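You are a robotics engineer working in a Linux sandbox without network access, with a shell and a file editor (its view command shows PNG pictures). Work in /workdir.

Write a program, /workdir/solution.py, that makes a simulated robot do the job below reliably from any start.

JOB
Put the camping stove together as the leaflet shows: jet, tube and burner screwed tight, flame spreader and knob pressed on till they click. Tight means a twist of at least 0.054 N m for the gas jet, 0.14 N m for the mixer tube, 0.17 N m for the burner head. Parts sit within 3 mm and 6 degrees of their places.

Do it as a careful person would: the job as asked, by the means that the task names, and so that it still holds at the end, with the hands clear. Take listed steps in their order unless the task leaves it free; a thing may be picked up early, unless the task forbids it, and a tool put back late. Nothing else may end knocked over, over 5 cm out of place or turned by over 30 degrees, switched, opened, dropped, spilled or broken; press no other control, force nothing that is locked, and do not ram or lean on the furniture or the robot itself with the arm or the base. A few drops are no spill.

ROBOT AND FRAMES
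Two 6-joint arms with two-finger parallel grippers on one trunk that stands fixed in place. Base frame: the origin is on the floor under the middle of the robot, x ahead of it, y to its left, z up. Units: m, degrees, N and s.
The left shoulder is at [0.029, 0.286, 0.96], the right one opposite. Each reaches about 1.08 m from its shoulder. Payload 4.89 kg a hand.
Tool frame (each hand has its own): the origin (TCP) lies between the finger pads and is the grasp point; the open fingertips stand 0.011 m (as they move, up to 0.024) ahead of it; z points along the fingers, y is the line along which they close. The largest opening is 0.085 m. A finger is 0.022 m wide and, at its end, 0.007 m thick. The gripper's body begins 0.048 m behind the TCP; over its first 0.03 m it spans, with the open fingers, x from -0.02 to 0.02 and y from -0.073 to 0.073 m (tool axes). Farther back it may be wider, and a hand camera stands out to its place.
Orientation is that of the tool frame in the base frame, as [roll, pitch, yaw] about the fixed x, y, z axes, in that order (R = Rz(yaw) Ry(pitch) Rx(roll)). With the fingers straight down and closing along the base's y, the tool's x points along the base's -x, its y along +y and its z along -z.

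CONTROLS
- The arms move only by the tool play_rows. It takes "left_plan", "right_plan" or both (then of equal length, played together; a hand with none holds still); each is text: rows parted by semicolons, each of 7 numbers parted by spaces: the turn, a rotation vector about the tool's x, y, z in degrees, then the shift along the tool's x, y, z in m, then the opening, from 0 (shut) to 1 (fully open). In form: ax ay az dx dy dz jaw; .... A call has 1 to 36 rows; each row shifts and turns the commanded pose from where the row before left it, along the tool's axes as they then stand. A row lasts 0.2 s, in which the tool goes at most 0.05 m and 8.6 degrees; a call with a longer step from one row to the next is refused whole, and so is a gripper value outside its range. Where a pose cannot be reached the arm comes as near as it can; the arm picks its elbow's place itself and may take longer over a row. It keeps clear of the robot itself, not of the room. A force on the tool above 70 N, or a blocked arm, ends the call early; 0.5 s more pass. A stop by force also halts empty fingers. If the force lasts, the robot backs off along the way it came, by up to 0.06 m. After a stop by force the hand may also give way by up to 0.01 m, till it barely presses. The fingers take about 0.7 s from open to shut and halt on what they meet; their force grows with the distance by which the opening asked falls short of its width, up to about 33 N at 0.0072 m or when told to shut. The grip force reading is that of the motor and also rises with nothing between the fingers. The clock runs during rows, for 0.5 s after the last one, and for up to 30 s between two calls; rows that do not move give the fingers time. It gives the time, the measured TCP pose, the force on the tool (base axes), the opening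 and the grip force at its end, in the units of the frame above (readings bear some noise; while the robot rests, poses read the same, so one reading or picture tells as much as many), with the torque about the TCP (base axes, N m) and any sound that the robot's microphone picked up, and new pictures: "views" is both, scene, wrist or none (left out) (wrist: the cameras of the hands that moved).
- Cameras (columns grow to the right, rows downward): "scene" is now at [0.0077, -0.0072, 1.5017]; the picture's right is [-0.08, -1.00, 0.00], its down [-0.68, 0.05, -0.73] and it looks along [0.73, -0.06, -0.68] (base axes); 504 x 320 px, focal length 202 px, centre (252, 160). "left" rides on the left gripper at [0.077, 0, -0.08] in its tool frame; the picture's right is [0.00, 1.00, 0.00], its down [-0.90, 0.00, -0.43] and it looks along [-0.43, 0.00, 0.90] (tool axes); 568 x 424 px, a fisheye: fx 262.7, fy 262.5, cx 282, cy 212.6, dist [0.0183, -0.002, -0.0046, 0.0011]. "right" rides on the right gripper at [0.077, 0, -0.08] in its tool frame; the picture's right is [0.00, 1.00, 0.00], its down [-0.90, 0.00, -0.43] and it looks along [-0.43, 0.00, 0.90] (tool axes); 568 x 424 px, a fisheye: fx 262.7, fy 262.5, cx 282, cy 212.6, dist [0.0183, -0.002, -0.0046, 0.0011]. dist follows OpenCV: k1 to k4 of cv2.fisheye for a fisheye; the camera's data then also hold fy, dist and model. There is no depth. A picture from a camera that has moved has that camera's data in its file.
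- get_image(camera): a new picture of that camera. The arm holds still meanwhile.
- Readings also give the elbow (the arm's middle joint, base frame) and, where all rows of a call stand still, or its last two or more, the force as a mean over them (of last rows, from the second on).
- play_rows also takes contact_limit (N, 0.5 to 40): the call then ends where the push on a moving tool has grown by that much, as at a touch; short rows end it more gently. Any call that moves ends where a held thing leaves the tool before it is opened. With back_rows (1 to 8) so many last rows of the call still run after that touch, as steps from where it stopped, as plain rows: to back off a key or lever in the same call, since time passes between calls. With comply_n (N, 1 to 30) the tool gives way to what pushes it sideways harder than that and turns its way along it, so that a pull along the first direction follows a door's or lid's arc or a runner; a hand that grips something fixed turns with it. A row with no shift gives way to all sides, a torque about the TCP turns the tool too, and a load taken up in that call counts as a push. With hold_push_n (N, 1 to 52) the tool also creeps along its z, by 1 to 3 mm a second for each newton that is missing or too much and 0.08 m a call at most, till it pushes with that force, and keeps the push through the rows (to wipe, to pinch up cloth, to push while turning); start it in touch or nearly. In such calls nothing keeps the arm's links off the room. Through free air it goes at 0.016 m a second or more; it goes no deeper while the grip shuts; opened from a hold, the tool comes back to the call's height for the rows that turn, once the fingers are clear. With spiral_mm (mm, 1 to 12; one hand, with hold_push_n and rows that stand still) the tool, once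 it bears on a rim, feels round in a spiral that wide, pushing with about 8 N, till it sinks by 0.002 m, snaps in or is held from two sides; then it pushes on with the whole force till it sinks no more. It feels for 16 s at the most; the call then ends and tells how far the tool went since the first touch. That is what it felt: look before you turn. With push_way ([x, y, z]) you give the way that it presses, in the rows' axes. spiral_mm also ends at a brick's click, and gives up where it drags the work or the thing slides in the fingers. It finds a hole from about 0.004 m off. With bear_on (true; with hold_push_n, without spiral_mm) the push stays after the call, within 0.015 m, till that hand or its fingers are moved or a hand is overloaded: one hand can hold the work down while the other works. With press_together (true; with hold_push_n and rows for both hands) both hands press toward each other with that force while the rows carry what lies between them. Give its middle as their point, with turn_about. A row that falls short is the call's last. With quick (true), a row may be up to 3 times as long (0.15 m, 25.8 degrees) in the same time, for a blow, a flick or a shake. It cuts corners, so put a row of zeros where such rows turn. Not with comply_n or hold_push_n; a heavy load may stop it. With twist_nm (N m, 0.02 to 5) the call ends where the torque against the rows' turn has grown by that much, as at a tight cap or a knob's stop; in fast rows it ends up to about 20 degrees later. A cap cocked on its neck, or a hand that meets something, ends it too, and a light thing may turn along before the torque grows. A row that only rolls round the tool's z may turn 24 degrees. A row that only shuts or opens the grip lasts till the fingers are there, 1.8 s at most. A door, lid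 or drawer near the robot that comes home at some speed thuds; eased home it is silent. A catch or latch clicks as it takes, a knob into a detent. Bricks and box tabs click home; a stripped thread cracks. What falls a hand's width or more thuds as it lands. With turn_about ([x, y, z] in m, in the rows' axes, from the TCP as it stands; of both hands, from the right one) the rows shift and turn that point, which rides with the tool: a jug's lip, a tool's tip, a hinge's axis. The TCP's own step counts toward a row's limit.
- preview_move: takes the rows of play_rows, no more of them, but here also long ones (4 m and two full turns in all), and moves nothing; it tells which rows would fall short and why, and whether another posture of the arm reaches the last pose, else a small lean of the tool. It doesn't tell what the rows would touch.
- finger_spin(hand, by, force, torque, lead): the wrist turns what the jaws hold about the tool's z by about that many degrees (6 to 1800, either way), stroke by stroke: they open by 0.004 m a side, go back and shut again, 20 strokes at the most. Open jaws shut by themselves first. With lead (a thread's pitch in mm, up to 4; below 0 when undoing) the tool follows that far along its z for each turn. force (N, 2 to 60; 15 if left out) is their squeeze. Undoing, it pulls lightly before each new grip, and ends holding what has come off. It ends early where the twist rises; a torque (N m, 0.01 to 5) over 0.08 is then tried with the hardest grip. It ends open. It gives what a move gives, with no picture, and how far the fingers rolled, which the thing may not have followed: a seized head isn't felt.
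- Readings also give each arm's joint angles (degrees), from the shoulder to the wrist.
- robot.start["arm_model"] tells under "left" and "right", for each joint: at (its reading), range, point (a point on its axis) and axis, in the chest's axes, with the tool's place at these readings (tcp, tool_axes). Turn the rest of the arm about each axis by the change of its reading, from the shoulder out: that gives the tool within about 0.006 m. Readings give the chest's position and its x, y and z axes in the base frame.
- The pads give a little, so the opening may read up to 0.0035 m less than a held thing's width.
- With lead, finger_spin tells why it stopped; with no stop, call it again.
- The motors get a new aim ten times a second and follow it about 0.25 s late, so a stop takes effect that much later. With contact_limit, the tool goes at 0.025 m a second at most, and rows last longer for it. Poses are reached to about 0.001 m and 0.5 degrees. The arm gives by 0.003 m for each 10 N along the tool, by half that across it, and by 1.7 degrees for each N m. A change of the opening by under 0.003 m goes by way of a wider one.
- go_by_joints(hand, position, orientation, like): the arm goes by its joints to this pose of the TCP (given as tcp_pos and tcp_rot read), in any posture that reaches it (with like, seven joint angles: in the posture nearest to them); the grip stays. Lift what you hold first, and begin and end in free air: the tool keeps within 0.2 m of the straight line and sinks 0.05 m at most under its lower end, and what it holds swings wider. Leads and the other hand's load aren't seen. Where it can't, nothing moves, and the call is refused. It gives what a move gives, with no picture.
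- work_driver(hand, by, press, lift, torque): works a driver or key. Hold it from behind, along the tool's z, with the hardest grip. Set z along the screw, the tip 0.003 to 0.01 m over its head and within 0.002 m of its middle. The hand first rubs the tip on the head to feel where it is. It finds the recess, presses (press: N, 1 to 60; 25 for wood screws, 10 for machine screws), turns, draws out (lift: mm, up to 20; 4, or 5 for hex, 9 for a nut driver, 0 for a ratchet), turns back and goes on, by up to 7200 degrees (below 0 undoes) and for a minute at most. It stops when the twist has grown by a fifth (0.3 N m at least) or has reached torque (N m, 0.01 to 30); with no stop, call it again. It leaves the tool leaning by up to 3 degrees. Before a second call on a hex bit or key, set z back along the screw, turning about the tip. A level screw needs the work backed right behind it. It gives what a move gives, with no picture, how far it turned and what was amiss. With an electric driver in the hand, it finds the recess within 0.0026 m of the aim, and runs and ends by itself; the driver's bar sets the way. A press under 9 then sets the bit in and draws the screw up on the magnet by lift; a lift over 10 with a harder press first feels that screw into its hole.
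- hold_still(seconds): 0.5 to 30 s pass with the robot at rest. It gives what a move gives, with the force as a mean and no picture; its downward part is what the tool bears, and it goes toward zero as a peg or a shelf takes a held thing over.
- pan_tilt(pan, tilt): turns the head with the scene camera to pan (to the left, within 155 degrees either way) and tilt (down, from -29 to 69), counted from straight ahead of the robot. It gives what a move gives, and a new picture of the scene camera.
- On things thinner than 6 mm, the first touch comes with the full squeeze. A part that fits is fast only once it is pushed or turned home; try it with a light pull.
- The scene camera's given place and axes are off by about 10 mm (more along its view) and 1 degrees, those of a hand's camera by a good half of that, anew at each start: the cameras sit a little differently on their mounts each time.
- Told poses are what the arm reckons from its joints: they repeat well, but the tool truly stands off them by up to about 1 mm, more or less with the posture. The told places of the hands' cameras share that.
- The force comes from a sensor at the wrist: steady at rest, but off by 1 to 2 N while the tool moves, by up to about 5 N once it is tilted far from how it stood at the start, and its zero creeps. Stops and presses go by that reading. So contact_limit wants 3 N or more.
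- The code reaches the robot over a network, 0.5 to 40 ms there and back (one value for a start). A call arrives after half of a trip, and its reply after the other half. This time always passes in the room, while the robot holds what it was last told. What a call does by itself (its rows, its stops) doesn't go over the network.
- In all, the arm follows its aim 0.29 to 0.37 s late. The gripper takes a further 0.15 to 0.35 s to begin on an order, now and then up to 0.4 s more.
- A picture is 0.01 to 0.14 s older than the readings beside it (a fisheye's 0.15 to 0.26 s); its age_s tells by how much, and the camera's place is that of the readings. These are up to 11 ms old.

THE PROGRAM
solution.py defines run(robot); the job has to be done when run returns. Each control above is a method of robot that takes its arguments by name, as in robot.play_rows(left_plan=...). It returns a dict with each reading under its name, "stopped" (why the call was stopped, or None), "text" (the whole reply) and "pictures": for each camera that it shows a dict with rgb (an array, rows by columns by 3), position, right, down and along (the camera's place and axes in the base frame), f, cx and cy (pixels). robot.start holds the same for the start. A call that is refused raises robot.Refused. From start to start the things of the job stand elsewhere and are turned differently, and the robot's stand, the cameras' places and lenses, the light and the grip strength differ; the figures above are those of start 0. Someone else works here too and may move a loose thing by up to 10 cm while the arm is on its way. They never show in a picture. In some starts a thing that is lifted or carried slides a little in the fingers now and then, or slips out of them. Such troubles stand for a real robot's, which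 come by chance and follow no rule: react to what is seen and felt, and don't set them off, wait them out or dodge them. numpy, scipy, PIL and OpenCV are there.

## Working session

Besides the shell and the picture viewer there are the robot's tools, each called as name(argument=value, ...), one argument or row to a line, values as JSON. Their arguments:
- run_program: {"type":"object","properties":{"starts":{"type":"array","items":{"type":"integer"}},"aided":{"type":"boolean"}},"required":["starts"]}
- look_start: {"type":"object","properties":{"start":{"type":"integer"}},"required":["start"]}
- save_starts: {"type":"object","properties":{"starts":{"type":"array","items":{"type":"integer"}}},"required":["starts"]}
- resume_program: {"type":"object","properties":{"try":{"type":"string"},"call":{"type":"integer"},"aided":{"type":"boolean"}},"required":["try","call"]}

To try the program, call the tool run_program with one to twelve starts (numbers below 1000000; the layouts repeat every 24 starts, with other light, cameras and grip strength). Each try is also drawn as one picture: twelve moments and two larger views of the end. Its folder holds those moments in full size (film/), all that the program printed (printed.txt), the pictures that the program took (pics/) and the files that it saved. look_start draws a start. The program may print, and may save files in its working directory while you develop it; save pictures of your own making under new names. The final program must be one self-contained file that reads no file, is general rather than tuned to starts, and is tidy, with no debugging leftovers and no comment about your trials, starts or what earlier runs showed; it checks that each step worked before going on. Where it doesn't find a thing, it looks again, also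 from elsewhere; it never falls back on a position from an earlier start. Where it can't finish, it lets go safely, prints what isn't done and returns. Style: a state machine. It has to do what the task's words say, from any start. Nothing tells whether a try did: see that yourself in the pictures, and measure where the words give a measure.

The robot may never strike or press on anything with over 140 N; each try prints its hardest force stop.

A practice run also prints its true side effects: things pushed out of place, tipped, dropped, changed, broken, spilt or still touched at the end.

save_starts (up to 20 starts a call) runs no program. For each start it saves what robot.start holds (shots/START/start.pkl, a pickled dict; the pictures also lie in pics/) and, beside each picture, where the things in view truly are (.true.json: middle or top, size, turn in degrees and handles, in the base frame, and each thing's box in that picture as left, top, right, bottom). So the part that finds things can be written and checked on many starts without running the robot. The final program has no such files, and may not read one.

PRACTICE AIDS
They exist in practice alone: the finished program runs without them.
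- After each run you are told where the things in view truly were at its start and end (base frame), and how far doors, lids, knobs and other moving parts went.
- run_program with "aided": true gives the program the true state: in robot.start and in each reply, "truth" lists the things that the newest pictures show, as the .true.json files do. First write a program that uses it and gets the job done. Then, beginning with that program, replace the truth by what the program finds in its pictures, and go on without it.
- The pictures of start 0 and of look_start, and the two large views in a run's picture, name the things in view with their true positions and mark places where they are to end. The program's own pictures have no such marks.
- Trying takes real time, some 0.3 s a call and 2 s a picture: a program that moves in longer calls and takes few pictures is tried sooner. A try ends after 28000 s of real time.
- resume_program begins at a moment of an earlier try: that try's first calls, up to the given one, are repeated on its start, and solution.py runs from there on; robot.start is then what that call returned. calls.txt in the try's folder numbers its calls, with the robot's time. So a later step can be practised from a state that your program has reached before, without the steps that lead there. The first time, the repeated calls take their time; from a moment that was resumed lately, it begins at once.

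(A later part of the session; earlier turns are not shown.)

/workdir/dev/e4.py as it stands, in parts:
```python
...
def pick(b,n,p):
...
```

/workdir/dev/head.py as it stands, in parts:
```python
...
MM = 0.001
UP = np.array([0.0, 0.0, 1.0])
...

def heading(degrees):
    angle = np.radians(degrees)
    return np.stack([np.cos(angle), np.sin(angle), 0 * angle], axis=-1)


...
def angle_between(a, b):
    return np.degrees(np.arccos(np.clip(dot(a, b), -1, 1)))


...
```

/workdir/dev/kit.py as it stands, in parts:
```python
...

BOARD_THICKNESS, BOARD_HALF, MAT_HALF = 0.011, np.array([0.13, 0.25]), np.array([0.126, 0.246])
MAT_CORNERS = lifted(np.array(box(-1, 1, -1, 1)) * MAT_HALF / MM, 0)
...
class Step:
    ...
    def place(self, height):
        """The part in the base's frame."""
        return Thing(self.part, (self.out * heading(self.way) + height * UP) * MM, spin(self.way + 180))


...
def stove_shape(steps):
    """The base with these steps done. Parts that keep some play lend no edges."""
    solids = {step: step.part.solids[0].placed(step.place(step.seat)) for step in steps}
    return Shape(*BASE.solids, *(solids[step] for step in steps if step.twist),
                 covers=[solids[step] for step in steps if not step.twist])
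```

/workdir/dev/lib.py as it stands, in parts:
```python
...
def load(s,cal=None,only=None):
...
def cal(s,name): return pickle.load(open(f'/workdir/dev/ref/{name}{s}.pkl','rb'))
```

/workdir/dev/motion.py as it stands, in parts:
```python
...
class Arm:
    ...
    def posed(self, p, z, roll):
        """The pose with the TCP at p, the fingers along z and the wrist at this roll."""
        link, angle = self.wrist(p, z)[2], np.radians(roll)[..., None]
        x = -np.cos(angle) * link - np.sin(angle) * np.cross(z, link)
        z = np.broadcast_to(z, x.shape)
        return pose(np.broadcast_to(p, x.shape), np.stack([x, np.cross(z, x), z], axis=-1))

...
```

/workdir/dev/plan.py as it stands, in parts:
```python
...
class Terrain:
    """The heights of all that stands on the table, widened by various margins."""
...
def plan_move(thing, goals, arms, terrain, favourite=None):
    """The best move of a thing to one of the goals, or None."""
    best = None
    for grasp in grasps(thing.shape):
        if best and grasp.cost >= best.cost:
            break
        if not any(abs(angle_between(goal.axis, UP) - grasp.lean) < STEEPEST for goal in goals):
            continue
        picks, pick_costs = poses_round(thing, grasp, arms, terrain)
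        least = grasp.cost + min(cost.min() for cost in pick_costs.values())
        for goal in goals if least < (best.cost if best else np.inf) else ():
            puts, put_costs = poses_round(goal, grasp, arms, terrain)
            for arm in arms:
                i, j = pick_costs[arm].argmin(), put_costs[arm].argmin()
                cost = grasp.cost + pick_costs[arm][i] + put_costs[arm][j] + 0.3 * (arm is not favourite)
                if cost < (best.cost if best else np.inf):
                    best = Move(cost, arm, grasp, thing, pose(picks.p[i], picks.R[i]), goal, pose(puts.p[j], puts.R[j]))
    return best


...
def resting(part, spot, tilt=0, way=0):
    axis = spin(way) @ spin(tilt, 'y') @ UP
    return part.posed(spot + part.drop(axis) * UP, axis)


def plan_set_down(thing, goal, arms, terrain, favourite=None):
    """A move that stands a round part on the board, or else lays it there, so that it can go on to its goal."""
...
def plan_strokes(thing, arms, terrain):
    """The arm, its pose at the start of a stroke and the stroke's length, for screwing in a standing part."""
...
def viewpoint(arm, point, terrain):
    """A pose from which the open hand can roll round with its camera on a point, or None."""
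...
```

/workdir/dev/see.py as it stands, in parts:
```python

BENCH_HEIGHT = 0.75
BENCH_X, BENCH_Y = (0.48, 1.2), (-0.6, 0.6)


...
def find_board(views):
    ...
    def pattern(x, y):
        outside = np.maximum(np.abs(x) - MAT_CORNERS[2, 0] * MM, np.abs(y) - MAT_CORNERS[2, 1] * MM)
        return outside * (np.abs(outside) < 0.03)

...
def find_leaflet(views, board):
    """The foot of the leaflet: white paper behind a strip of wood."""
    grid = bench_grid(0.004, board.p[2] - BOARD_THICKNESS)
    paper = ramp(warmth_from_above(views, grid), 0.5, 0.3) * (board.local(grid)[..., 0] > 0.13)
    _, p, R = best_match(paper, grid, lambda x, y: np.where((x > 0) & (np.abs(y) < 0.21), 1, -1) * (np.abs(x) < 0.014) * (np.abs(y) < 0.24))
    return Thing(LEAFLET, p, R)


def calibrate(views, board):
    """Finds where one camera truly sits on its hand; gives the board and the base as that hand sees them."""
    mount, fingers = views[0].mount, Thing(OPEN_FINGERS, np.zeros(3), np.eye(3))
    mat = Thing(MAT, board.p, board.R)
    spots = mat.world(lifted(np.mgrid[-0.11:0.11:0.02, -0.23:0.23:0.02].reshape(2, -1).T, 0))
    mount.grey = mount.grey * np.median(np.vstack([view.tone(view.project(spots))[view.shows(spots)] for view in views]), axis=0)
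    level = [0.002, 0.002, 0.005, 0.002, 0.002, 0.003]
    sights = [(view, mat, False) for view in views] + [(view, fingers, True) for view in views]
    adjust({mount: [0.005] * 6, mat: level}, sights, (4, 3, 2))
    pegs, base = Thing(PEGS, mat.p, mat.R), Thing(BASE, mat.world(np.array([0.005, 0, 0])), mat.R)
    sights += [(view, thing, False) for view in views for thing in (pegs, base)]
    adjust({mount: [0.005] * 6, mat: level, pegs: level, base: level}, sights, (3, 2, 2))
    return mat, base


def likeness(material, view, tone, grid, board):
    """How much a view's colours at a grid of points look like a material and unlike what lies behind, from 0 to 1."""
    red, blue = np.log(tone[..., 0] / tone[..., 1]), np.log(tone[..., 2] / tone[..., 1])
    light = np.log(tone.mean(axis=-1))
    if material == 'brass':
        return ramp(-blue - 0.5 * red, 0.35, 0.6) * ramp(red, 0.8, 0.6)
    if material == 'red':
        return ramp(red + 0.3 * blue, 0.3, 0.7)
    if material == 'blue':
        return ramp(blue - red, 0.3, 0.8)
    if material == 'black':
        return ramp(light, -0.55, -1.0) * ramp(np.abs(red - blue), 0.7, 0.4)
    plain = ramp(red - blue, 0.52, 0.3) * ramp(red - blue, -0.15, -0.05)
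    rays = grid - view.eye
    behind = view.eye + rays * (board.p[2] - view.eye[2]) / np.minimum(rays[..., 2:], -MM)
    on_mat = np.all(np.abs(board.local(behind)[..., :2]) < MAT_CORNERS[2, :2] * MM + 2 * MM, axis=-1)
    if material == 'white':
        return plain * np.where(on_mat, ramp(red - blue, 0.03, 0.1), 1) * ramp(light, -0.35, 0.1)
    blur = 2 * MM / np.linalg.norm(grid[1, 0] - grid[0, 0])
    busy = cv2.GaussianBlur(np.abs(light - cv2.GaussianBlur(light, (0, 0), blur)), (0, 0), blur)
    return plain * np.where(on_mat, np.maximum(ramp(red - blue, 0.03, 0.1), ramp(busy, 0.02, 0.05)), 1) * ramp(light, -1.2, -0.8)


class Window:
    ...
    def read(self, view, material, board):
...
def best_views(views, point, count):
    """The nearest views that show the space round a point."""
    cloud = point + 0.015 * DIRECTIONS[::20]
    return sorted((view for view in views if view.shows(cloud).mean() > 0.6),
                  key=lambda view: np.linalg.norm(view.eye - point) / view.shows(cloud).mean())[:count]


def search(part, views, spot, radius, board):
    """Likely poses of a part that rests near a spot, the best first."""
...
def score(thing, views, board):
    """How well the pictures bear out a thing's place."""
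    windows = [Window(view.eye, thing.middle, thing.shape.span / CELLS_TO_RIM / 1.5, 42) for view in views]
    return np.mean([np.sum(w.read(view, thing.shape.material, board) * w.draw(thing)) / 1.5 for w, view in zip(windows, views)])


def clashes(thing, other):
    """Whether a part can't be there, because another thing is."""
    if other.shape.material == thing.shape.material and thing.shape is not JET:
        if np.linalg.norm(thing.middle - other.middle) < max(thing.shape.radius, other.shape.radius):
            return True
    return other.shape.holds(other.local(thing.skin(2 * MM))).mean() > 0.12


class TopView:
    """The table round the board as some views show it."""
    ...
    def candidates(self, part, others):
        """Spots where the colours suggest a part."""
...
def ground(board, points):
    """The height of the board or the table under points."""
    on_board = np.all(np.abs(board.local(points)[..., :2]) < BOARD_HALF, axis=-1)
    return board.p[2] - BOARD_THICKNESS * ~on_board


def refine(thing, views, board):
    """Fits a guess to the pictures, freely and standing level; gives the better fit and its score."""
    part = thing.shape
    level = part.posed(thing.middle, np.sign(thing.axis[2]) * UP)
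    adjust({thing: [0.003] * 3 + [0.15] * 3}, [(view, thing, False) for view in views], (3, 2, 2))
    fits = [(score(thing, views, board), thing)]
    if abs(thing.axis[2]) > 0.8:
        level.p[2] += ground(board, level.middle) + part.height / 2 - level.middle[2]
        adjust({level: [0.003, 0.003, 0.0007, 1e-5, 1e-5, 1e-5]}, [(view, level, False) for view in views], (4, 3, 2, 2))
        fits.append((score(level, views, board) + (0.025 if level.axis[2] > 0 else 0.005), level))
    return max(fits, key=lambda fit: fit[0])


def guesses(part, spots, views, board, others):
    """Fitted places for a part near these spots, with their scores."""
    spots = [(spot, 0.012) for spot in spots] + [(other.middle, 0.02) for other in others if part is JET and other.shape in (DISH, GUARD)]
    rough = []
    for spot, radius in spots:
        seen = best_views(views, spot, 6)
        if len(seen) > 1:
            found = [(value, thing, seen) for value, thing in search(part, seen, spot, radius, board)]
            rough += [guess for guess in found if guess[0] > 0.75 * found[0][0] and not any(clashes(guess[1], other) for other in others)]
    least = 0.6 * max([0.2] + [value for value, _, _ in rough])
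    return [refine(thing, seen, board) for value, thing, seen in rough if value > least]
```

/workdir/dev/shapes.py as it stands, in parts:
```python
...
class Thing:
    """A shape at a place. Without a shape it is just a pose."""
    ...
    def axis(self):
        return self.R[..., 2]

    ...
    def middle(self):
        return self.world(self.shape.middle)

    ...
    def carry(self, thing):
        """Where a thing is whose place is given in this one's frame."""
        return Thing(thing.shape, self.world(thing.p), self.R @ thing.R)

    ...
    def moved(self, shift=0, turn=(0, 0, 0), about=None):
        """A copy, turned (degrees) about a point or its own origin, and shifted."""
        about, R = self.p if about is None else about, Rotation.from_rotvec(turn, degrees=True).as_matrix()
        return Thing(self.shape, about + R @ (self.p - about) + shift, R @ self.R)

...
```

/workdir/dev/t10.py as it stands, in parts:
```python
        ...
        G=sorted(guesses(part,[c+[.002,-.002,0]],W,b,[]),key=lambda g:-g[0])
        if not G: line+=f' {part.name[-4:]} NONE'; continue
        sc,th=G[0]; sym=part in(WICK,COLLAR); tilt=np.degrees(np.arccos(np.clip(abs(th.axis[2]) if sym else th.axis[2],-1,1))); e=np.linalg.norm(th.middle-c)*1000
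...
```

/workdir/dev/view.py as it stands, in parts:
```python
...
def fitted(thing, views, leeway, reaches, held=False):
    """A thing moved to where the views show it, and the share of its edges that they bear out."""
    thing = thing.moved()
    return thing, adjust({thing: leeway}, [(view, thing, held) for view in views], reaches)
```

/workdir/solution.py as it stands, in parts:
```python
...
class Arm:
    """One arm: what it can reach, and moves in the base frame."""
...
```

```bash
cd /workdir/dev; cat e5lib.py e8.py e7.py; cat cam.py; ls ../runs ../runs/016_start13 | head -80
```

```text
PARTS={'priming dish':(0.048,0.009,0.002),'air collar':(0.03,0.014,0.005),'wind guard':(0.058,0.018,0.008),'gas jet':(0.012,0.019,0.009),'mixer tube':(0.022,0.046,0.018),
'wick ring':(0.037,0.01,0.002),'burner head':(0.037,0.03,0.019),'flame spreader':(0.03,0.022,0.013),'valve knob':(0.026,0.018,0.008)}
TOP={'priming dish':0.789,'wick ring':0.789,'gas jet':0.789,'mixer tube':0.803,'air collar':0.828,'wind guard':0.828,'burner head':0.83,'flame spreader':0.848,'valve knob':0.785}
A=np.array
def park(a): a.move((A([0.62,0.33*a.sign,0.95]),tool(0)))
def pic(a,name=None):
    r=a.robot.get_image(camera=a.name)
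    if name:
        c=r['pictures'][a.name]; c['tcp']={a.name:a.pose()}; c['width']={a.name:float(a.read('width'))}; c['truth']=r.get('truth')
        pickle.dump(c,open(name+'.pkl','wb'))
def show(n):
    t=TRUTH[n]; u=TRUTH['stove base']
    log('TRUTH',n,t['centre'],t['yaw'],t['tilt'],t['foot_top_z'],'base',u['centre'],u['yaw'])
def post():
    u=TRUTH['stove base']
    return A([*u['centre'][:2],0])+0.006*heading(u['yaw']+90),u['yaw']+90
def tighten(a,n,goal):
    p,R=a.pose()
    for i in range(40):
        a.play([a.row((0,0,3))]+[a.row()]*2,hold_push_n=10)
        if abs(a.read('wrist_torque')[2])>goal: break
    pic(a); show(n)
def screw(a,n,stop,goal):
    w=PARTS[n][0]; total=0; z0=a.pose()[0][2]
    for i in range(8):
        r0=a.slack(*a.pose())[1]; deg=min(160-r0,300); k=int(np.ceil(deg/16))
        st=a.play([a.row((0,0,deg/k))]*k,hold_push_n=4,twist_nm=stop)
        total-=r0-a.slack(*a.pose())[1]; log('total',total,a.slack(*a.pose()),a.read('joint angles'))
        if st: break
        p,R=a.pose(); a.aim=(p-0.003*UP,R); a.opening=w+0.01
        a.play([a.row(shift=(0,0,-0.003)),a.row()]+[a.row((0,0,-300/13))]*13)
        a.grip(0)
    tighten(a,n,goal)
def leave(a,w,lift=0.0):
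    a.aim=a.pose(); a.opening=w+0.012
    a.play([a.row(shift=(0,0,-lift)),a.row(),a.row()])
    p,R=a.aim; a.move((A([p[0],p[1],0.905]),R))
def fit(arms,T,n):
    log('==',n)
    w,hh,gz=PARTS[n]; p=A(T[n]['centre']); z0=p[2]-hh/2
    a=arms['left' if p[1]>0 else 'right']; off=gz+finger_reach(w); R=tool(0)
    a.opening=w+0.02
    a.move((A([p[0],p[1],0.91]),R),(A([p[0],p[1],z0+off+0.015]),R))
    a.move((A([p[0],p[1],z0+off]),R),step=0.008)
    got=a.grip(w-0.004 if n=='wick ring' else 0)
    if got<w-0.0038: raise Trouble('missed')
    P,yaw=post()
    if n=='valve knob': P=P-0.08*heading(yaw)
    a.move((A([p[0],p[1],0.91]),R),(P+0.91*UP,R),(P+(TOP[n]+0.005+off)*UP,R))
    pic(a,n[-4:]+'0')
    a.feel(-0.055*UP); pic(a,n[-4:]+'1'); show(n); log('foot',a.pose()[0][2]-off)
    lift=0
    if n=='gas jet': screw(a,n,0.05,0.10); lift=0.004
    if n=='mixer tube': screw(a,n,0.08,0.22); lift=0.004
    if n=='burner head': screw(a,n,0.08,0.26); lift=0.004
    if n in('flame spreader','valve knob'):
        for f in (5,10,15,20,30):
            a.play([a.row()]*4,hold_push_n=f)
            if 'click' in a.reply['text']: break
        pic(a); show(n); lift=0.006
    leave(a,w,lift); pic(a,n[-4:]+'2'); show(n)
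    park(a)
def support(arms,k):
    a=arms['right']; P,yaw=post(); log('== support',k)
    lean=(0,0,-11)[k]; turn=(60,-60,180)[k]; slot=(-120,120,0)[k]
    R0=tool(0,lean); R1=tool(turn+yaw,lean); fr=finger_reach(0.003)
    src=A([0.867,-0.111-0.052*k,0.845])
    at=lambda p,R:(p-fr*R[:,2],R)
    a.opening=0.02
    a.move(at(src+0.05*UP,R0)); a.move(at(src,R0),step=0.015); pic(a,f'sup{k}a')
    a.grip(0)
    dst=P+0.06*heading(yaw+slot)+(src[2]+0.036)*UP
    a.move(at(src+0.025*UP,R0),step=0.008); pic(a,f'sup{k}b')
    hi=0.13 if k else 0.06
    a.move(at(src+0.06*UP,R0),at(dst+0.024*UP+0.04*heading(-90)*(k==2)+0.03*heading(180)*(k==1),R1)) if k==0 else None
    if k==1: a.move(at(src+0.06*UP,R0),at(A([0.72,-0.1,0.91]),tool(-60)),at(A([0.72,0.08,0.91]),tool(-60)),at(dst+0.015*UP,R1))
    if k==2: a.move(at(src+0.045*UP,R0),at(A([0.85,-0.2,0.89]),tool(90,lean)),at(A([0.91,-0.12,0.89]),tool(178,lean)),at(dst+0.005*UP,R1))
    a.move(at(dst,R1)); pic(a,f'sup{k}c')
    a.feel(-0.04*UP); log('foot',(a.pose()[0]+fr*R1[:,2])[2]-src[2]+0.751)
    leave(a,0.003); pic(a,f'sup{k}d')
    log([ (t['centre'],t['yaw'],t['tilt'],t['foot_top_z']) for t in a.robot.get_image(camera='scene')['truth'] if t['name']=='pot support'])
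import time
A=np.array
DATA=[]; ALL={}
def park(a): a.move((A([0.62,0.33*a.sign,0.95]),tool(0)))
def shot(a,tag):
    r=a.robot.get_image(camera=a.name)
    c=dict(r['pictures'][a.name]); c.update(tcp=a.pose(),width=float(a.read('width')),hand=a.name,tag=tag,truth=r.get('truth'))
    DATA.append(c)
    for t in r.get('truth') or []: ALL[t['name']+(str(round(t['centre'][1],2)) if t['name']=='pot support' else '')]=t
def orbit(arms,p,tag):
    best=None
    for tilt in (0,8,15,22,30,38):
        if p[0]>ALL['stove base']['centre'][0]+0.09 and tilt<15: continue
        for a in sorted(arms.values(),key=lambda a:np.linalg.norm(a.shoulder-p)):
            h=bearing(p-a.shoulder)
            W=Rotation.from_rotvec(-tilt*heading(h+90),degrees=True).as_matrix()
            for back in np.arange(0.07,0.2,0.01):
                poses=[]
                for roll in (-100,0,100):
                    R=W@tool(h+a.sign*9+roll); poses.append((p-back*R[:,2],R))
                q=poses[0][0]
                tall=[A(t['centre']) for n,t in ALL.items() if n.startswith('pot')]
                if q[2]<0.825: continue
                if q[2]<0.885 and min([np.linalg.norm((t-q)[:2]) for t in tall])<0.115: continue
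                break
            if all(a.reaches(*x,0.01) and a.reaches(x[0]*[1,1,0]+[0,0,0.9],x[1]) for x in poses):
                best=a,poses; break
        if best: break
    a,poses=best
    for o in arms.values():
        if o is not a and abs(o.aim[0][0]-0.62)>0.01: park(o)
    if abs(a.slack(*a.aim)[1]-a.slack(*poses[0])[1])>abs(a.slack(*a.aim)[1]-a.slack(*poses[2])[1]): poses=poses[::-1]
    up=lambda x:(x[0]*[1,1,0]+[0,0,max(0.9,x[0][2])],x[1])
    r0=a.slack(*a.aim)[1]; r1=a.slack(*poses[0])[1]
    mid=up(poses[0]); 
    a.move((mid[0]-0.12*unit((mid[0]-a.shoulder)*[1,1,0])*(mid[0][0]>0.8),mid[1]),mid,poses[0],rest=3); shot(a,tag)
    for x in poses[1:]:
        d=a.slack(*x)[1]-a.slack(*a.aim)[1]; turn=Rotation.from_matrix(a.aim[1].T@x[1]).as_rotvec(degrees=True)
        a.play([a.row(turn/5)]*5+[a.row()]*3); a.aim=x; shot(a,tag)
    a.move(up(a.aim))
def run(robot):
    robot=Spy(robot); log(time.time())
    arms={h:Arm(robot,h) for h in ('left','right')}
    for a in arms.values(): shot(a,'start'); park(a)
    for a in arms.values():
        for k,y in enumerate((0.27,0.09)):
            p=A([0.80,a.sign*y-0.03,0.945]); d=1 if k==0 else -1
            a.move((p,tool(a.plane(p,tool(0))+120*d)),rest=3); shot(a,'survey')
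            for _ in range(2):
                a.play([a.row((0,0,24*d))]*5+[a.row()]*3); a.aim=(p,a.aim[1]@Rotation.from_rotvec([0,0,120*d],degrees=True).as_matrix()); shot(a,'survey')
        if a.name=='left': park(a)
    try:
        items=[(n,A(t['centre'])) for n,t in ALL.items() if n not in('stove kit board','stove leaflet') and not n.startswith('pot')]
        b=A(ALL['stove base']['centre']); items.append(('supports',b+[0.045,-0.163,0.02]))
        for n,p in sorted(items,key=lambda i:i[1][1]):
            try: orbit(arms,p,n)
            except Trouble as e:
                log('TROUBLE',n,e)
    finally:
        pickle.dump(dict(shots=DATA,truth=ALL),open('data.pkl','wb')); log(time.time())
import time
SEAT={'priming dish':0.772,'wick ring':0.778,'gas jet':0.786,'mixer tube':0.7855,'air collar':0.79,'wind guard':0.82,'burner head':0.821,'flame spreader':0.841,'valve knob':0.7805}
RIM={'priming dish':0.789,'wick ring':0.789,'gas jet':0.789,'mixer tube':0.803,'air collar':0.828,'wind guard':0.828,'burner head':0.83,'flame spreader':0.846,'valve knob':0.785}
def strip(a,n):
    for i in range(40):
        a.play([a.row((0,0,5))]+[a.row()]*2,hold_push_n=35)
        if 'heard' in a.reply['text'] or abs(a.read('wrist_torque')[2])>0.9: break
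    pic(a); show(n)
def peck(arms,n,way,hard):
    log('==',n)
    w,hh,gz=PARTS[n]; p=A(TRUTH[n]['centre'])
    a=arms['left' if p[1]>0 else 'right']; off=gz+finger_reach(w); R=tool(0)
    a.opening=w+0.02
    a.move((A([p[0],p[1],0.91]),R)); pic(a); p=A(TRUTH[n]['centre']); z0=p[2]-hh/2
    a.move((A([p[0],p[1],z0+off+0.015]),R))
    a.move((A([p[0],p[1],z0+off]),R),step=0.008)
    got=a.grip(w-0.004 if n=='wick ring' else 0)
    if got<w-0.0038: raise Trouble('missed')
    P,yaw=post()
    if n=='valve knob': P=P-0.078*heading(yaw)
    a.move((A([p[0],p[1],0.91]),R),(P+0.91*UP,R),(P+(RIM[n]+0.005+off)*UP,R))
    pic(a); show(n)
    for d in (4,3,2.3,1.6,1.0,0):
        P,yaw=post()
        if n=='valve knob': P=P-0.078*heading(yaw)
        a.move((P+(RIM[n]+0.003+off)*UP+way*d/1000,R))
        a.feel(-0.055*UP); foot=a.pose()[0][2]-off; pic(a); show(n); log('offset',d,'foot',round(foot,4),a.pose()[0]-P)
        if foot<SEAT[n]: break
        a.move((a.pose()[0]+(RIM[n]+0.003-foot)*UP,R))
    lift=0
    if n=='gas jet': screw(a,n,0.05,0.10); lift=0.004
    if n=='mixer tube': screw(a,n,0.08,0.22); lift=0.004
    if n=='burner head': screw(a,n,0.08,0.26); lift=0.004
    if lift and hard: strip(a,n); lift=0.012
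    leave(a,w,lift); pic(a); show(n)
    park(a)
def run(robot):
    robot=Spy(robot); log(time.time())
    arms={h:Arm(robot,h) for h in ('left','right')}
    for a in arms.values(): park(a); pic(a)
    hard=abs(TRUTH['stove base']['centre'][1])<0.02
    for n in ('priming dish','wick ring','gas jet','mixer tube','air collar','wind guard','burner head','flame spreader','valve knob'):
        try: peck(arms,n,A([0,1,0]) if hard else A([1,0,0]),hard)
        except Trouble as e:
            log('TROUBLE',e)
            for a in arms.values():
                a.aim=a.pose(); leave(a,0.06); park(a)
    log(time.time())
import numpy as np, cv2, json
def load(f):
    d=json.load(open(f.replace('.png','.json')))
    d={k:(np.array(v) if isinstance(v,list) else v) for k,v in d.items()}
    d['bgr']=cv2.imread(f); d['rgb']=d['bgr'][:,:,::-1]
    return d
def axes(c):
    M=np.array([c['right'],c['down'],c['along']],float)
    u,_,vt=np.linalg.svd(M); return u@vt
def project(c,P):
    q=(np.asarray(P,float)-c['position'])@axes(c).T
    if c.get('model')=='fisheye':
        r=np.hypot(q[...,0],q[...,1]); th=np.arctan2(r,q[...,2]); k=c['dist']; t2=th*th
        s=th*(1+t2*(k[0]+t2*(k[1]+t2*(k[2]+t2*k[3]))))/np.maximum(r,1e-12)
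        return np.stack([c['cx']+c['f']*q[...,0]*s, c['cy']+c['fy']*q[...,1]*s],-1)
    return np.stack([c['cx']+c['f']*q[...,0]/q[...,2], c['cy']+c['f']*q[...,1]/q[...,2]],-1)
def ray(c,uv):
    uv=np.asarray(uv,float)
    if c.get('model')=='fisheye':
        x=(uv[...,0]-c['cx'])/c['f']; y=(uv[...,1]-c['cy'])/c['fy']; d=np.hypot(x,y); th=d.copy(); k=c['dist']
        for _ in range(8):
            t2=th*th; th=d/(1+t2*(k[0]+t2*(k[1]+t2*(k[2]+t2*k[3]))))
        s=np.sin(th)/np.maximum(d,1e-12)
        q=np.stack([x*s,y*s,np.cos(th)],-1)
    else:
        q=np.stack([(uv[...,0]-c['cx'])/c['f'],(uv[...,1]-c['cy'])/c['f'],np.ones(uv.shape[:-1])],-1)
        q/=np.linalg.norm(q,axis=-1,keepdims=True)
    return q@axes(c)
def plane_view(c,o,ex,ey,w,h,res):
    u,v=np.meshgrid((np.arange(int(w/res))+.5)*res-w/2,(np.arange(int(h/res))+.5)*res-h/2)
    P=np.asarray(o)+u[...,None]*np.asarray(ex)+v[...,None]*np.asarray(ey)
    m=project(c,P).astype(np.float32)
    return cv2.remap(np.ascontiguousarray(c['bgr']),m[...,0],m[...,1],cv2.INTER_CUBIC)
def look_view(c,o,w,h,res,up=(0,0,1)):
    d=np.asarray(o)-c['position']; d/=np.linalg.norm(d)
    ex=np.cross(d,up); ex/=np.linalg.norm(ex); ey=np.cross(d,ex)
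    return plane_view(c,o,ex,ey,w,h,res)
import pickle,glob
def lp(f):
    c=pickle.load(open(f,'rb')); c['bgr']=np.ascontiguousarray(c['rgb'][:,:,::-1]); return c
def last(): return sorted(glob.glob('/workdir/runs/*'),key=lambda s:int(s.split('/')[-1].split('_')[0]))[-1]
def mosaic(ims,n,f='/tmp/a.png'):
    h=max(i.shape[0] for i in ims); w=max(i.shape[1] for i in ims)
    ims=[cv2.copyMakeBorder(i,0,h-i.shape[0],0,w-i.shape[1],0) for i in ims]
    while len(ims)%n: ims.append(np.zeros_like(ims[0]))
    cv2.imwrite(f,np.vstack([np.hstack(ims[i:i+n]) for i in range(0,len(ims),n)]))
def grid(m,res,w,h,step=0.01,col=(0,255,0)):
    m=m.copy(); o=m.copy()
    for k in range(-40,41):
        x=int((k*step+w/2)/res); y=int((k*step+h/2)/res)
        cv2.line(o,(x,0),(x,m.shape[0]),col if k else (0,0,255),1); cv2.line(o,(0,y),(m.shape[1],y),col if k else (0,0,255),1)
    return cv2.addWeighted(m,.75,o,.25,0)
from scipy.spatial.transform import Rotation as Rot
def corrected(c,x):
    M=axes(c); d=dict(c)
    d['position']=c['position']+x[:3]@M
    M2=Rot.from_rotvec(x[3:6]).as_matrix().T@M
    d['right'],d['down'],d['along']=M2
    return d
def data(s):
    f=[g for g in sorted(glob.glob(f'/workdir/runs/01[5-7]_start{s}/data.pkl'))][-1]
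    d=pickle.load(open(f,'rb'))
    for c in d['shots']: c['bgr']=np.ascontiguousarray(c['rgb'][:,:,::-1])
    return d
def cdata(s):
    d=data(s); x=np.load(f'/workdir/dev/ref/he{s}.npy')
    d['shots']=[corrected(c,x[int(c['hand']=='right')]) for c in d['shots']]
    return d
../runs:
002_start1
004_start0
005_start0
006_start0
007_start19
008_start19
009_start19
010_start19
011_start19
012_start19
013_start19
014_start11
014_start19
015_start0
015_start1
015_start2
015_start3
015_start4
015_start5
016_start10
016_start12
016_start13
016_start14
016_start15
016_start16
016_start17
016_start18
016_start6
016_start7
016_start8
016_start9
017_start11
017_start19
017_start20
017_start21
017_start22
017_start23

../runs/016_start13:
calls.txt
data.pkl
film
film.png
log.txt
pics
printed.txt
solution.py
```

View /workdir/start0/pics/000_scene.png

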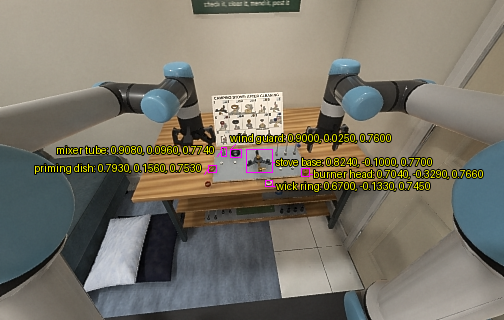

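```bash
cd /workdir/dev; python - <<'E'
s=open('see.py').read()
s=s.replace('''

BENCH_HEIGHT = 0.75''','''

# ---------------------------------------------------------------- finding things

BENCH_HEIGHT = 0.75''')
s=s.replace("np.abs(x) - MAT_CORNERS[2, 0] * MM, np.abs(y) - MAT_CORNERS[2, 1] * MM","np.abs(x) - MAT_HALF[0], np.abs(y) - MAT_HALF[1]")
s=s.replace("MAT_CORNERS[2, :2] * MM","MAT_HALF")
s=s.replace("Thing(OPEN_FINGERS, np.zeros(3), np.eye(3))","Thing(OPEN_FINGERS)")
a=s.index('def refine(')
s=s[:a]+'''def refine(thing, views, board):
    """Fits a guess to the pictures, freely and standing level; gives the better fit after its score."""
    part = thing.shape
    free, _ = fitted(thing, views, [0.003] * 3 + [0.15] * 3, (3, 2, 2))
    fits = [(score(free, views, board), free)]
    if abs(thing.axis[2]) > 0.8:
        level = part.posed(np.append(thing.middle[:2], ground(board, thing.middle) + part.height / 2), np.sign(thing.axis[2]) * UP)
        level, _ = fitted(level, views, [0.003, 0.003, 0.0007] + [FIXED] * 3, (4, 3, 2, 2))
        fits.append((score(level, views, board) + (0.025 if level.axis[2] > 0 else 0.005), level))
    return best_of(fits)


def polish(fit, views, board):
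    """Tries the neighbours of a tilted part's fit, till none is better."""
    while abs(fit[1].axis[2]) < 0.999:
        value, thing = fit
        starts = [thing.moved(shift=way * 2 * MM) for way in (*thing.R.T, *-thing.R.T)]
        starts += [thing.moved(turn=way * 7, about=thing.middle) for way in (*thing.R.T[:2], *-thing.R.T[:2])]
        fit = best_of([fit] + [refine(start, views, board) for start in starts])
        if fit[0] < value + 0.01:
            break
    return fit


def guesses(part, spots, views, board, others):
    """Fitted places for a part near these (spot, radius) pairs, after their scores."""
    rough = []
    for spot, radius in spots:
        seen = best_views(views, spot, 6)
        if len(seen) > 1:
            found = [(value, thing, seen) for value, thing in search(part, seen, spot, radius, board)]
            rough += [guess for guess in found if guess[0] > 0.75 * found[0][0] and not any(clashes(guess[1], other) for other in others)]
    least = 0.6 * max([0.2] + [value for value, _, _ in rough])
    return [refine(thing, seen, board) for value, thing, seen in rough if value > least]


class Bench:
    """What is known of the table: the board with its fixtures, the stove so far, and where each step's part lies."""

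    SEARCH_ORDER = (COLLAR, KNOB, GUARD, WICK), (DISH, BURNER), (SPREADER, TUBE), (JET,)

    def __init__(self, board, base, leaflet):
        self.board, self.stove, self.done = board, base, ()
        self.fixtures = [leaflet, board.carry(Thing(PEGS)), board.carry(Thing(HOLDERS))]
        self.loose = {step: board.carry(Thing(SUPPORT, place * MM)) for step, place in zip(STEPS[-3:], HOLDER_PLACES[::-1])}

    def things(self, but=None):
        return [*self.fixtures, self.stove, *(thing for step, thing in self.loose.items() if step is not but)]

    def terrain(self, but=None):
        return Terrain(self.board, self.things(but))

    def mark_done(self, step):
        self.done += (step,)
        self.stove = self.stove.carry(Thing(stove_shape(self.done)))
        self.loose.pop(step)

    def find_parts(self, views):
        """Looks all over the table for the round parts whose place isn't known."""
        top = TopView(views, self.board)
        for group in self.SEARCH_ORDER:
            found, others = [], self.things()
            for step in STEPS:
                if step.part in group and step not in self.done and step not in self.loose:
                    spots = [(spot, 0.012) for spot in top.candidates(step.part, others)]
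                    spots += [(other.middle, 0.02) for other in others if step.part is JET and other.shape in (DISH, GUARD)]
                    found += [(value / step.part.usual, step, thing) for value, thing in guesses(step.part, spots, views, self.board, others)]
            for value, step, thing in sorted(found, key=lambda guess: -guess[0]):
                if value > 0.35 and step not in self.loose and not any(clashes(thing, other) for other in self.things()):
                    self.loose[step] = thing
                    thing.value = value
'''
open('see.py','w').write(s)
s=open('head.py').read()
s=s.replace('''def heading(''','''def best_of(scored):
    return max(scored, key=lambda entry: entry[0], default=(-np.inf, None))


def heading(''')
open('head.py','w').write(s)
s=open('plan.py').read()
s=s.replace('''                i, j = pick_costs[arm].argmin(), put_costs[arm].argmin()
''','''                i, j = pick_costs[arm].argmin(), put_costs[arm].argmin()
                if not thing.shape.round:
                    i = j = (pick_costs[arm] + put_costs[arm]).argmin()
''')
open('plan.py','w').write(s)
E
cat > t9.py <<'E'
from lib import *
for s in map(int,sys.argv[1:]):
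    V,mounts,T=load(s,'a',only=['survey']); B=cal(s,'a')['board']; b=Thing(MAT,(B['left'][0]+B['right'][0])/2,B['left'][1]); S=V; t0=time.time()
    for v in V: v.hand.p+=b.p-B[v.name][0]
    bench=Bench(b,Thing(BASE,b.p+[.005,0,0],b.R),find_leaflet(S,b)); bench.find_parts(S); line=f'{s}'
    for step in STEPS[:9]:
        part=step.part; t=[v.truth[part.name] for v in S if part.name in v.truth][0]; c=np.array(t['centre']); th=bench.loose.get(step)
        if th is None: line+=f' {part.name[-4:]} NONE'; continue
        tilt=np.degrees(np.arccos(np.clip(abs(th.axis[2]) if part in(WICK,COLLAR) else th.axis[2],-1,1))); e=np.linalg.norm(th.middle-c)*1000
        line+=f" {part.name[-4:]} {th.value:.2f}"+(f" !!e{e:.1f} t{tilt:.0f}/{t['tilt']}" if e>3.5 or abs(tilt-t['tilt'])>35 else '')
    print(line,round(time.time()-t0),flush=True)
    pickle.dump(dict(board=(b.p,b.R),leaflet=(bench.fixtures[0].p,bench.fixtures[0].R),loose={STEPS.index(k):(t.p,t.R) for k,t in bench.loose.items()}),open(f'ref/s{s}.pkl','wb'))
E
export OMP_NUM_THREADS=1 OPENBLAS_NUM_THREADS=1
(python t9.py $(seq 0 11) > /tmp/o1 2>&1 & python t9.py $(seq 12 23) > /tmp/o2 2>&1; wait); cat /tmp/o1 /tmp/o2
```

```text
0 dish 1.00 ring 1.08  jet 1.04 tube 0.98 llar 1.09 uard 1.08 head 1.07 ader 1.26 knob 0.92 34
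1 dish 1.01 ring 0.99  jet 1.11 tube 1.24 llar 1.00 uard 1.08 head 1.15 ader 1.02 knob 1.10 32
2 dish 1.06 ring 1.08  jet 1.03 tube 1.19 llar 1.10 uard 1.04 head 1.08 ader 1.26 knob 1.09 31
3 dish 1.00 ring 0.97  jet 0.98 tube 1.04 llar 1.05 uard 0.98 head 0.94 ader 0.88 knob 1.08 34
4 dish 1.10 ring 1.04  jet 0.99 tube 1.18 llar 1.08 uard 0.99 head 1.07 ader 1.01 knob 1.11 28
5 dish 1.01 ring 0.86  jet 1.09 tube 1.06 llar 1.11 uard 1.01 head 1.08 ader 0.72 knob 0.89 34
6 dish 1.06 ring 1.02  jet 0.94 !!e1.4 t147/0 tube 0.98 llar 0.90 uard 1.08 head 0.98 ader 1.24 knob 1.04 29
7 dish 1.09 ring 1.06  jet 1.06 tube 0.94 llar 1.05 uard 1.12 head 1.10 ader 1.01 knob 1.06 27
8 dish 1.10 ring 1.10  jet 1.10 tube 1.13 llar 1.12 uard 1.13 head 1.14 ader 1.23 knob 1.12 28
9 dish 0.99 ring 1.03  jet 1.01 tube 0.88 llar 1.08 uard 1.09 head 1.08 ader 1.09 knob 1.14 26
10 dish 1.03 ring 1.15  jet 0.96 tube 1.05 llar 1.11 uard 1.05 head 1.13 ader 1.05 knob 1.13 25
11 dish 1.15 ring 1.09  jet 1.14 tube 1.29 llar 1.14 uard 1.09 head 1.15 ader 1.29 knob 1.17 25
12 dish 1.01 ring 1.04  jet 0.96 tube 1.04 llar 0.99 uard 1.04 head 1.10 ader 1.08 knob 1.04 37
13 dish 1.07 ring 1.14  jet 0.72 tube 0.97 llar 1.04 uard 1.14 head 1.11 ader 1.00 knob 1.10 35
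14 dish 1.08 ring 1.14  jet 1.03 tube 0.99 llar 0.85 uard 0.97 head 0.80 ader 0.98 knob 1.12 30
15 dish 1.06 ring 1.16  jet 1.03 tube 0.98 llar 1.08 uard 1.12 head 1.05 ader 1.23 knob 1.02 32
16 dish 1.07 ring 1.08  jet 1.11 tube 1.02 llar 1.09 uard 1.11 head 1.03 ader 1.28 knob 1.08 31
17 dish 1.01 ring 1.10  jet 1.13 tube 1.27 llar 1.05 uard 1.11 head 1.00 ader 1.20 knob 1.05 31
18 dish 0.99 ring 1.16  jet 0.99 tube 1.09 llar 1.05 uard 1.03 head 0.85 ader 1.10 knob 0.84 26
19 dish 1.01 ring 0.86  jet 0.96 tube 1.19 llar 1.09 uard 1.15 head 1.08 ader 1.24 knob 1.08 26
20 dish 0.89 ring 1.07  jet 0.87 tube 1.11 llar 0.96 uard 0.96 head 1.07 ader 1.10 knob 1.03 27
21 dish 1.09 ring 1.10  jet 0.95 tube 1.31 llar 1.10 uard 0.96 head 1.05 ader 0.89 knob 1.08 26
22 dish 1.09 ring 1.19  jet 1.05 tube 1.05 llar 1.08 uard 1.12 head 1.06 ader 0.97 knob 0.93 26
23 dish 1.08 ring 1.10  jet 1.03 !!e1.6 t180/0 tube 1.07 llar 1.15 uard 1.12 head 0.76 ader 1.11 knob 1.00 24
```

```bash
cd /workdir/dev
cat > tp.py <<'E'
from lib import *
class R0: start=pickle.load(open('/workdir/shots/0/start.pkl','rb'))
def bench_of(s):
    d=pickle.load(open(f'/workdir/dev/ref/s{s}.pkl','rb')); b=Thing(MAT,*d['board'])
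    bench=Bench(b,Thing(BASE,b.p+[.005,0,0],b.R),Thing(LEAFLET,*d['leaflet']))
    for k,(p,R) in d['loose'].items():
        if k<9: bench.loose[STEPS[k]]=Thing(STEPS[k].part,p,R)
    if s in(6,23): t=bench.loose[STEPS[2]]; bench.loose[STEPS[2]]=resting(JET,np.append(t.middle[:2],ground(b,t.middle)))
    return bench
arms=[Arm(R0,h) for h in('left','right')]
def desc(m): return f"{m.arm.name[0]} c{m.cost:.1f} lean{m.grasp.lean:.0f} t{angle_between(m.pick.axis,-UP):.0f}/{angle_between(m.put.axis,-UP):.0f}"
if __name__=='__main__':
  for s in map(int,sys.argv[1:]):
    bench=bench_of(s); print('==',s,bench.stove.p)
    for step in STEPS:
        t0=time.time(); line=f'  {step.part.name[-6:]}'; goal=bench.stove.carry(step.place(step.loose)); odd=False
        for k in range(4):
            th=bench.loose[step]; terrain=bench.terrain(step)
            if step.part in(WICK,COLLAR) and th.axis[2]<0: th=step.part.posed(th.middle,-th.axis)
            m=plan_move(th,[goal],arms,terrain)
            if m: line+=' DIRECT '+desc(m); odd|=m.cost>1.5; break
            odd=True
            if not step.part.round: line+=' NONE'; break
            m=plan_set_down(th,goal,arms,terrain)
            if not m: line+=' NONE'; break
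            line+=f' DOWN{angle_between(m.goal.axis,UP):.0f} '+desc(m); bench.loose[step]=m.goal
        if m and viewpoint(m.arm,th.middle,bench.terrain()) is None: line+=' NOVIEW'; odd=True
        if step.twist:
            p=plan_strokes(goal,arms,terrain)
            line+=f' | stroke {p[0].name[0]} lean{p[1].lean:.0f} {p[3]}' if p else ' | NOSTROKE'; odd|=not p or p[3]<300
        bench.mark_done(step)
        if odd or time.time()-t0>4: print(line,f'{time.time()-t0:.0f}s',flush=True)
E
export OMP_NUM_THREADS=1 OPENBLAS_NUM_THREADS=1
(timeout 560 python tp.py $(seq 0 11) > /tmp/o1 2>&1 & timeout 560 python tp.py $(seq 12 23) > /tmp/o2 2>&1; wait); cat /tmp/o1 /tmp/o2
```

```text
== 0 [ 0.83 -0.1   0.75]
  g dish DIRECT l c2.5 lean8 t19/8 20s
  k ring DIRECT r c1.0 lean0 t0/0 5s
  as jet DIRECT l c1.8 lean12 t12/12 | stroke r lean0 300 5s
  r tube DIRECT l c1.3 lean8 t8/8 | stroke r lean0 300 11s
  collar DIRECT r c0.9 lean0 t0/0 5s
  e knob DIRECT r c1.5 lean8 t33/8 8s
  upport NONE 5s
== 1 [ 0.83 -0.05  0.75]
  g dish DIRECT r c1.8 lean0 t20/0 12s
  k ring DIRECT r c1.5 lean0 t22/0 9s
  r tube DIRECT r c0.7 lean0 t0/0 | stroke r lean0 300 6s
  collar DIRECT l c2.3 lean0 t30/0 16s
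  e knob DIRECT r c1.2 lean0 t0/0 5s
== 2 [ 0.88 -0.1   0.75]
  g dish DIRECT r c3.0 lean12 t12/12 15s
  as jet DIRECT l c2.0 lean20 t20/20 | stroke r lean0 300 3s
  r tube DIRECT r c0.7 lean0 t0/0 | stroke r lean0 300 5s
  collar DIRECT r c1.3 lean0 t0/0 7s
  e knob NONE 206s
  upport NONE 4s
== 3 [0.88 0.05 0.75]
  g dish DIRECT l c1.3 lean4 t16/4 6s
  k ring DIRECT l c1.6 lean0 t23/0 8s
  r tube DIRECT l c2.0 lean16 t16/16 | stroke l lean0 300 8s
  collar DIRECT l c1.0 lean0 t0/0 4s
  r head DIRECT r c3.3 lean16 t53/16 | stroke l lean0 300 18s
  reader DIRECT r c1.3 lean12 t12/12 6s
  upport NONE 4s
  upport DIRECT l c2.7 lean30 t30/30 4s
== 4 [ 0.88 -0.    0.75]
  g dish DIRECT r c1.5 lean4 t4/4 9s
  k ring DIRECT l c1.4 lean4 t4/4 6s
  as jet DIRECT l c1.2 lean12 t12/12 | stroke r lean8 120 5s
  r tube DIRECT r c1.2 lean4 t4/4 | stroke r lean8 120 15s
  collar DIRECT l c2.8 lean16 t16/16 4s
   guard DIRECT r c1.4 lean8 t22/8 9s
  r head DIRECT r c0.8 lean4 t4/4 | stroke l lean12 120 7s
  reader DIRECT r c1.0 lean8 t8/8 4s
  upport NONE 4s
  upport DIRECT l c5.5 lean50 t50/50 5s
== 5 [ 0.88 -0.    0.75]
  g dish DIRECT l c1.7 lean4 t23/4 11s
  k ring DIRECT l c2.3 lean8 t23/8 12s
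  as jet DIRECT l c0.7 lean4 t4/4 | stroke r lean8 120 6s
  r tube DIRECT l c1.2 lean4 t4/4 | stroke l lean8 120 14s
  collar DIRECT l c3.0 lean20 t20/20 5s
   guard DIRECT l c1.3 lean8 t16/8 6s
  r head DIRECT l c0.8 lean4 t4/4 | stroke l lean12 120 7s
== 12 [ 0.83 -0.05  0.75]
  k ring DIRECT r c1.4 lean0 t0/0 8s
  r tube DIRECT l c1.0 lean0 t0/0 | stroke r lean0 300 8s
  collar DIRECT r c2.2 lean0 t35/0 20s
== 13 [ 0.88 -0.1   0.75]
  k ring DIRECT r c1.0 lean0 t0/0 4s
  as jet NONE | stroke r lean0 300 85s
  r tube DIRECT l c2.0 lean16 t16/16 | stroke r lean0 300 8s
  collar DIRECT l c3.0 lean20 t20/20 4s
   guard DIRECT l c1.6 lean16 t16/16 9s
  reader DIRECT r c3.5 lean30 t30/30 5s
  upport NONE 5s
== 14 [0.78 0.   0.75]
  as jet NONE | stroke r lean0 300 103s
  r tube DIRECT l c0.7 lean0 t0/0 | stroke r lean0 300 5s
  collar DIRECT l c2.8 lean12 t37/12 23s
  r head DIRECT r c4.4 lean40 t29/40 | stroke r lean0 300 12s
== 15 [ 0.83 -0.15  0.75]
  k ring DIRECT r c1.0 lean0 t0/0 4s
  r tube DIRECT r c0.7 lean0 t0/0 | stroke r lean0 300 6s
   guard DIRECT l c1.4 lean12 t12/12 9s
  e knob DIRECT r c1.3 lean0 t0/0 6s
  upport NONE 4s
== 16 [ 0.83 -0.    0.75]
  k ring DIRECT l c1.0 lean0 t0/0 4s
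  as jet DIRECT l c1.2 lean0 t0/0 | stroke r lean0 300 5s
  r tube DIRECT l c1.0 lean0 t0/0 | stroke r lean0 300 7s
  collar DIRECT r c1.3 lean8 t8/8 7s
  e knob DIRECT r c3.4 lean4 t4/4 12s
== 17 [ 0.88 -0.05  0.75]
  g dish DIRECT r c1.4 lean0 t18/0 6s
  k ring DIRECT l c2.2 lean8 t8/8 17s
  as jet DIRECT r c0.8 lean4 t4/4 | stroke r lean0 300 5s
  r tube DIRECT l c1.5 lean8 t8/8 | stroke r lean0 300 15s
  upport NONE 5s
== 18 [ 0.88 -0.    0.75]
  g dish DIRECT l c2.2 lean8 t8/8 5s
  k ring DIRECT l c1.4 lean4 t4/4 9s
  as jet DIRECT l c0.7 lean4 t4/4 | stroke r lean8 120 6s
  r tube DIRECT l c1.2 lean4 t4/4 | stroke r lean8 120 14s
  collar DIRECT l c1.2 lean4 t4/4 5s
  r head DIRECT r c3.1 lean16 t50/16 | stroke l lean8 120 16s
  upport NONE 4s
  upport DIRECT l c5.6 lean50 t50/50 5s
== 19 [0.83 0.   0.75]
  r tube DIRECT r c0.7 lean0 t0/0 | stroke r lean0 300 6s
```

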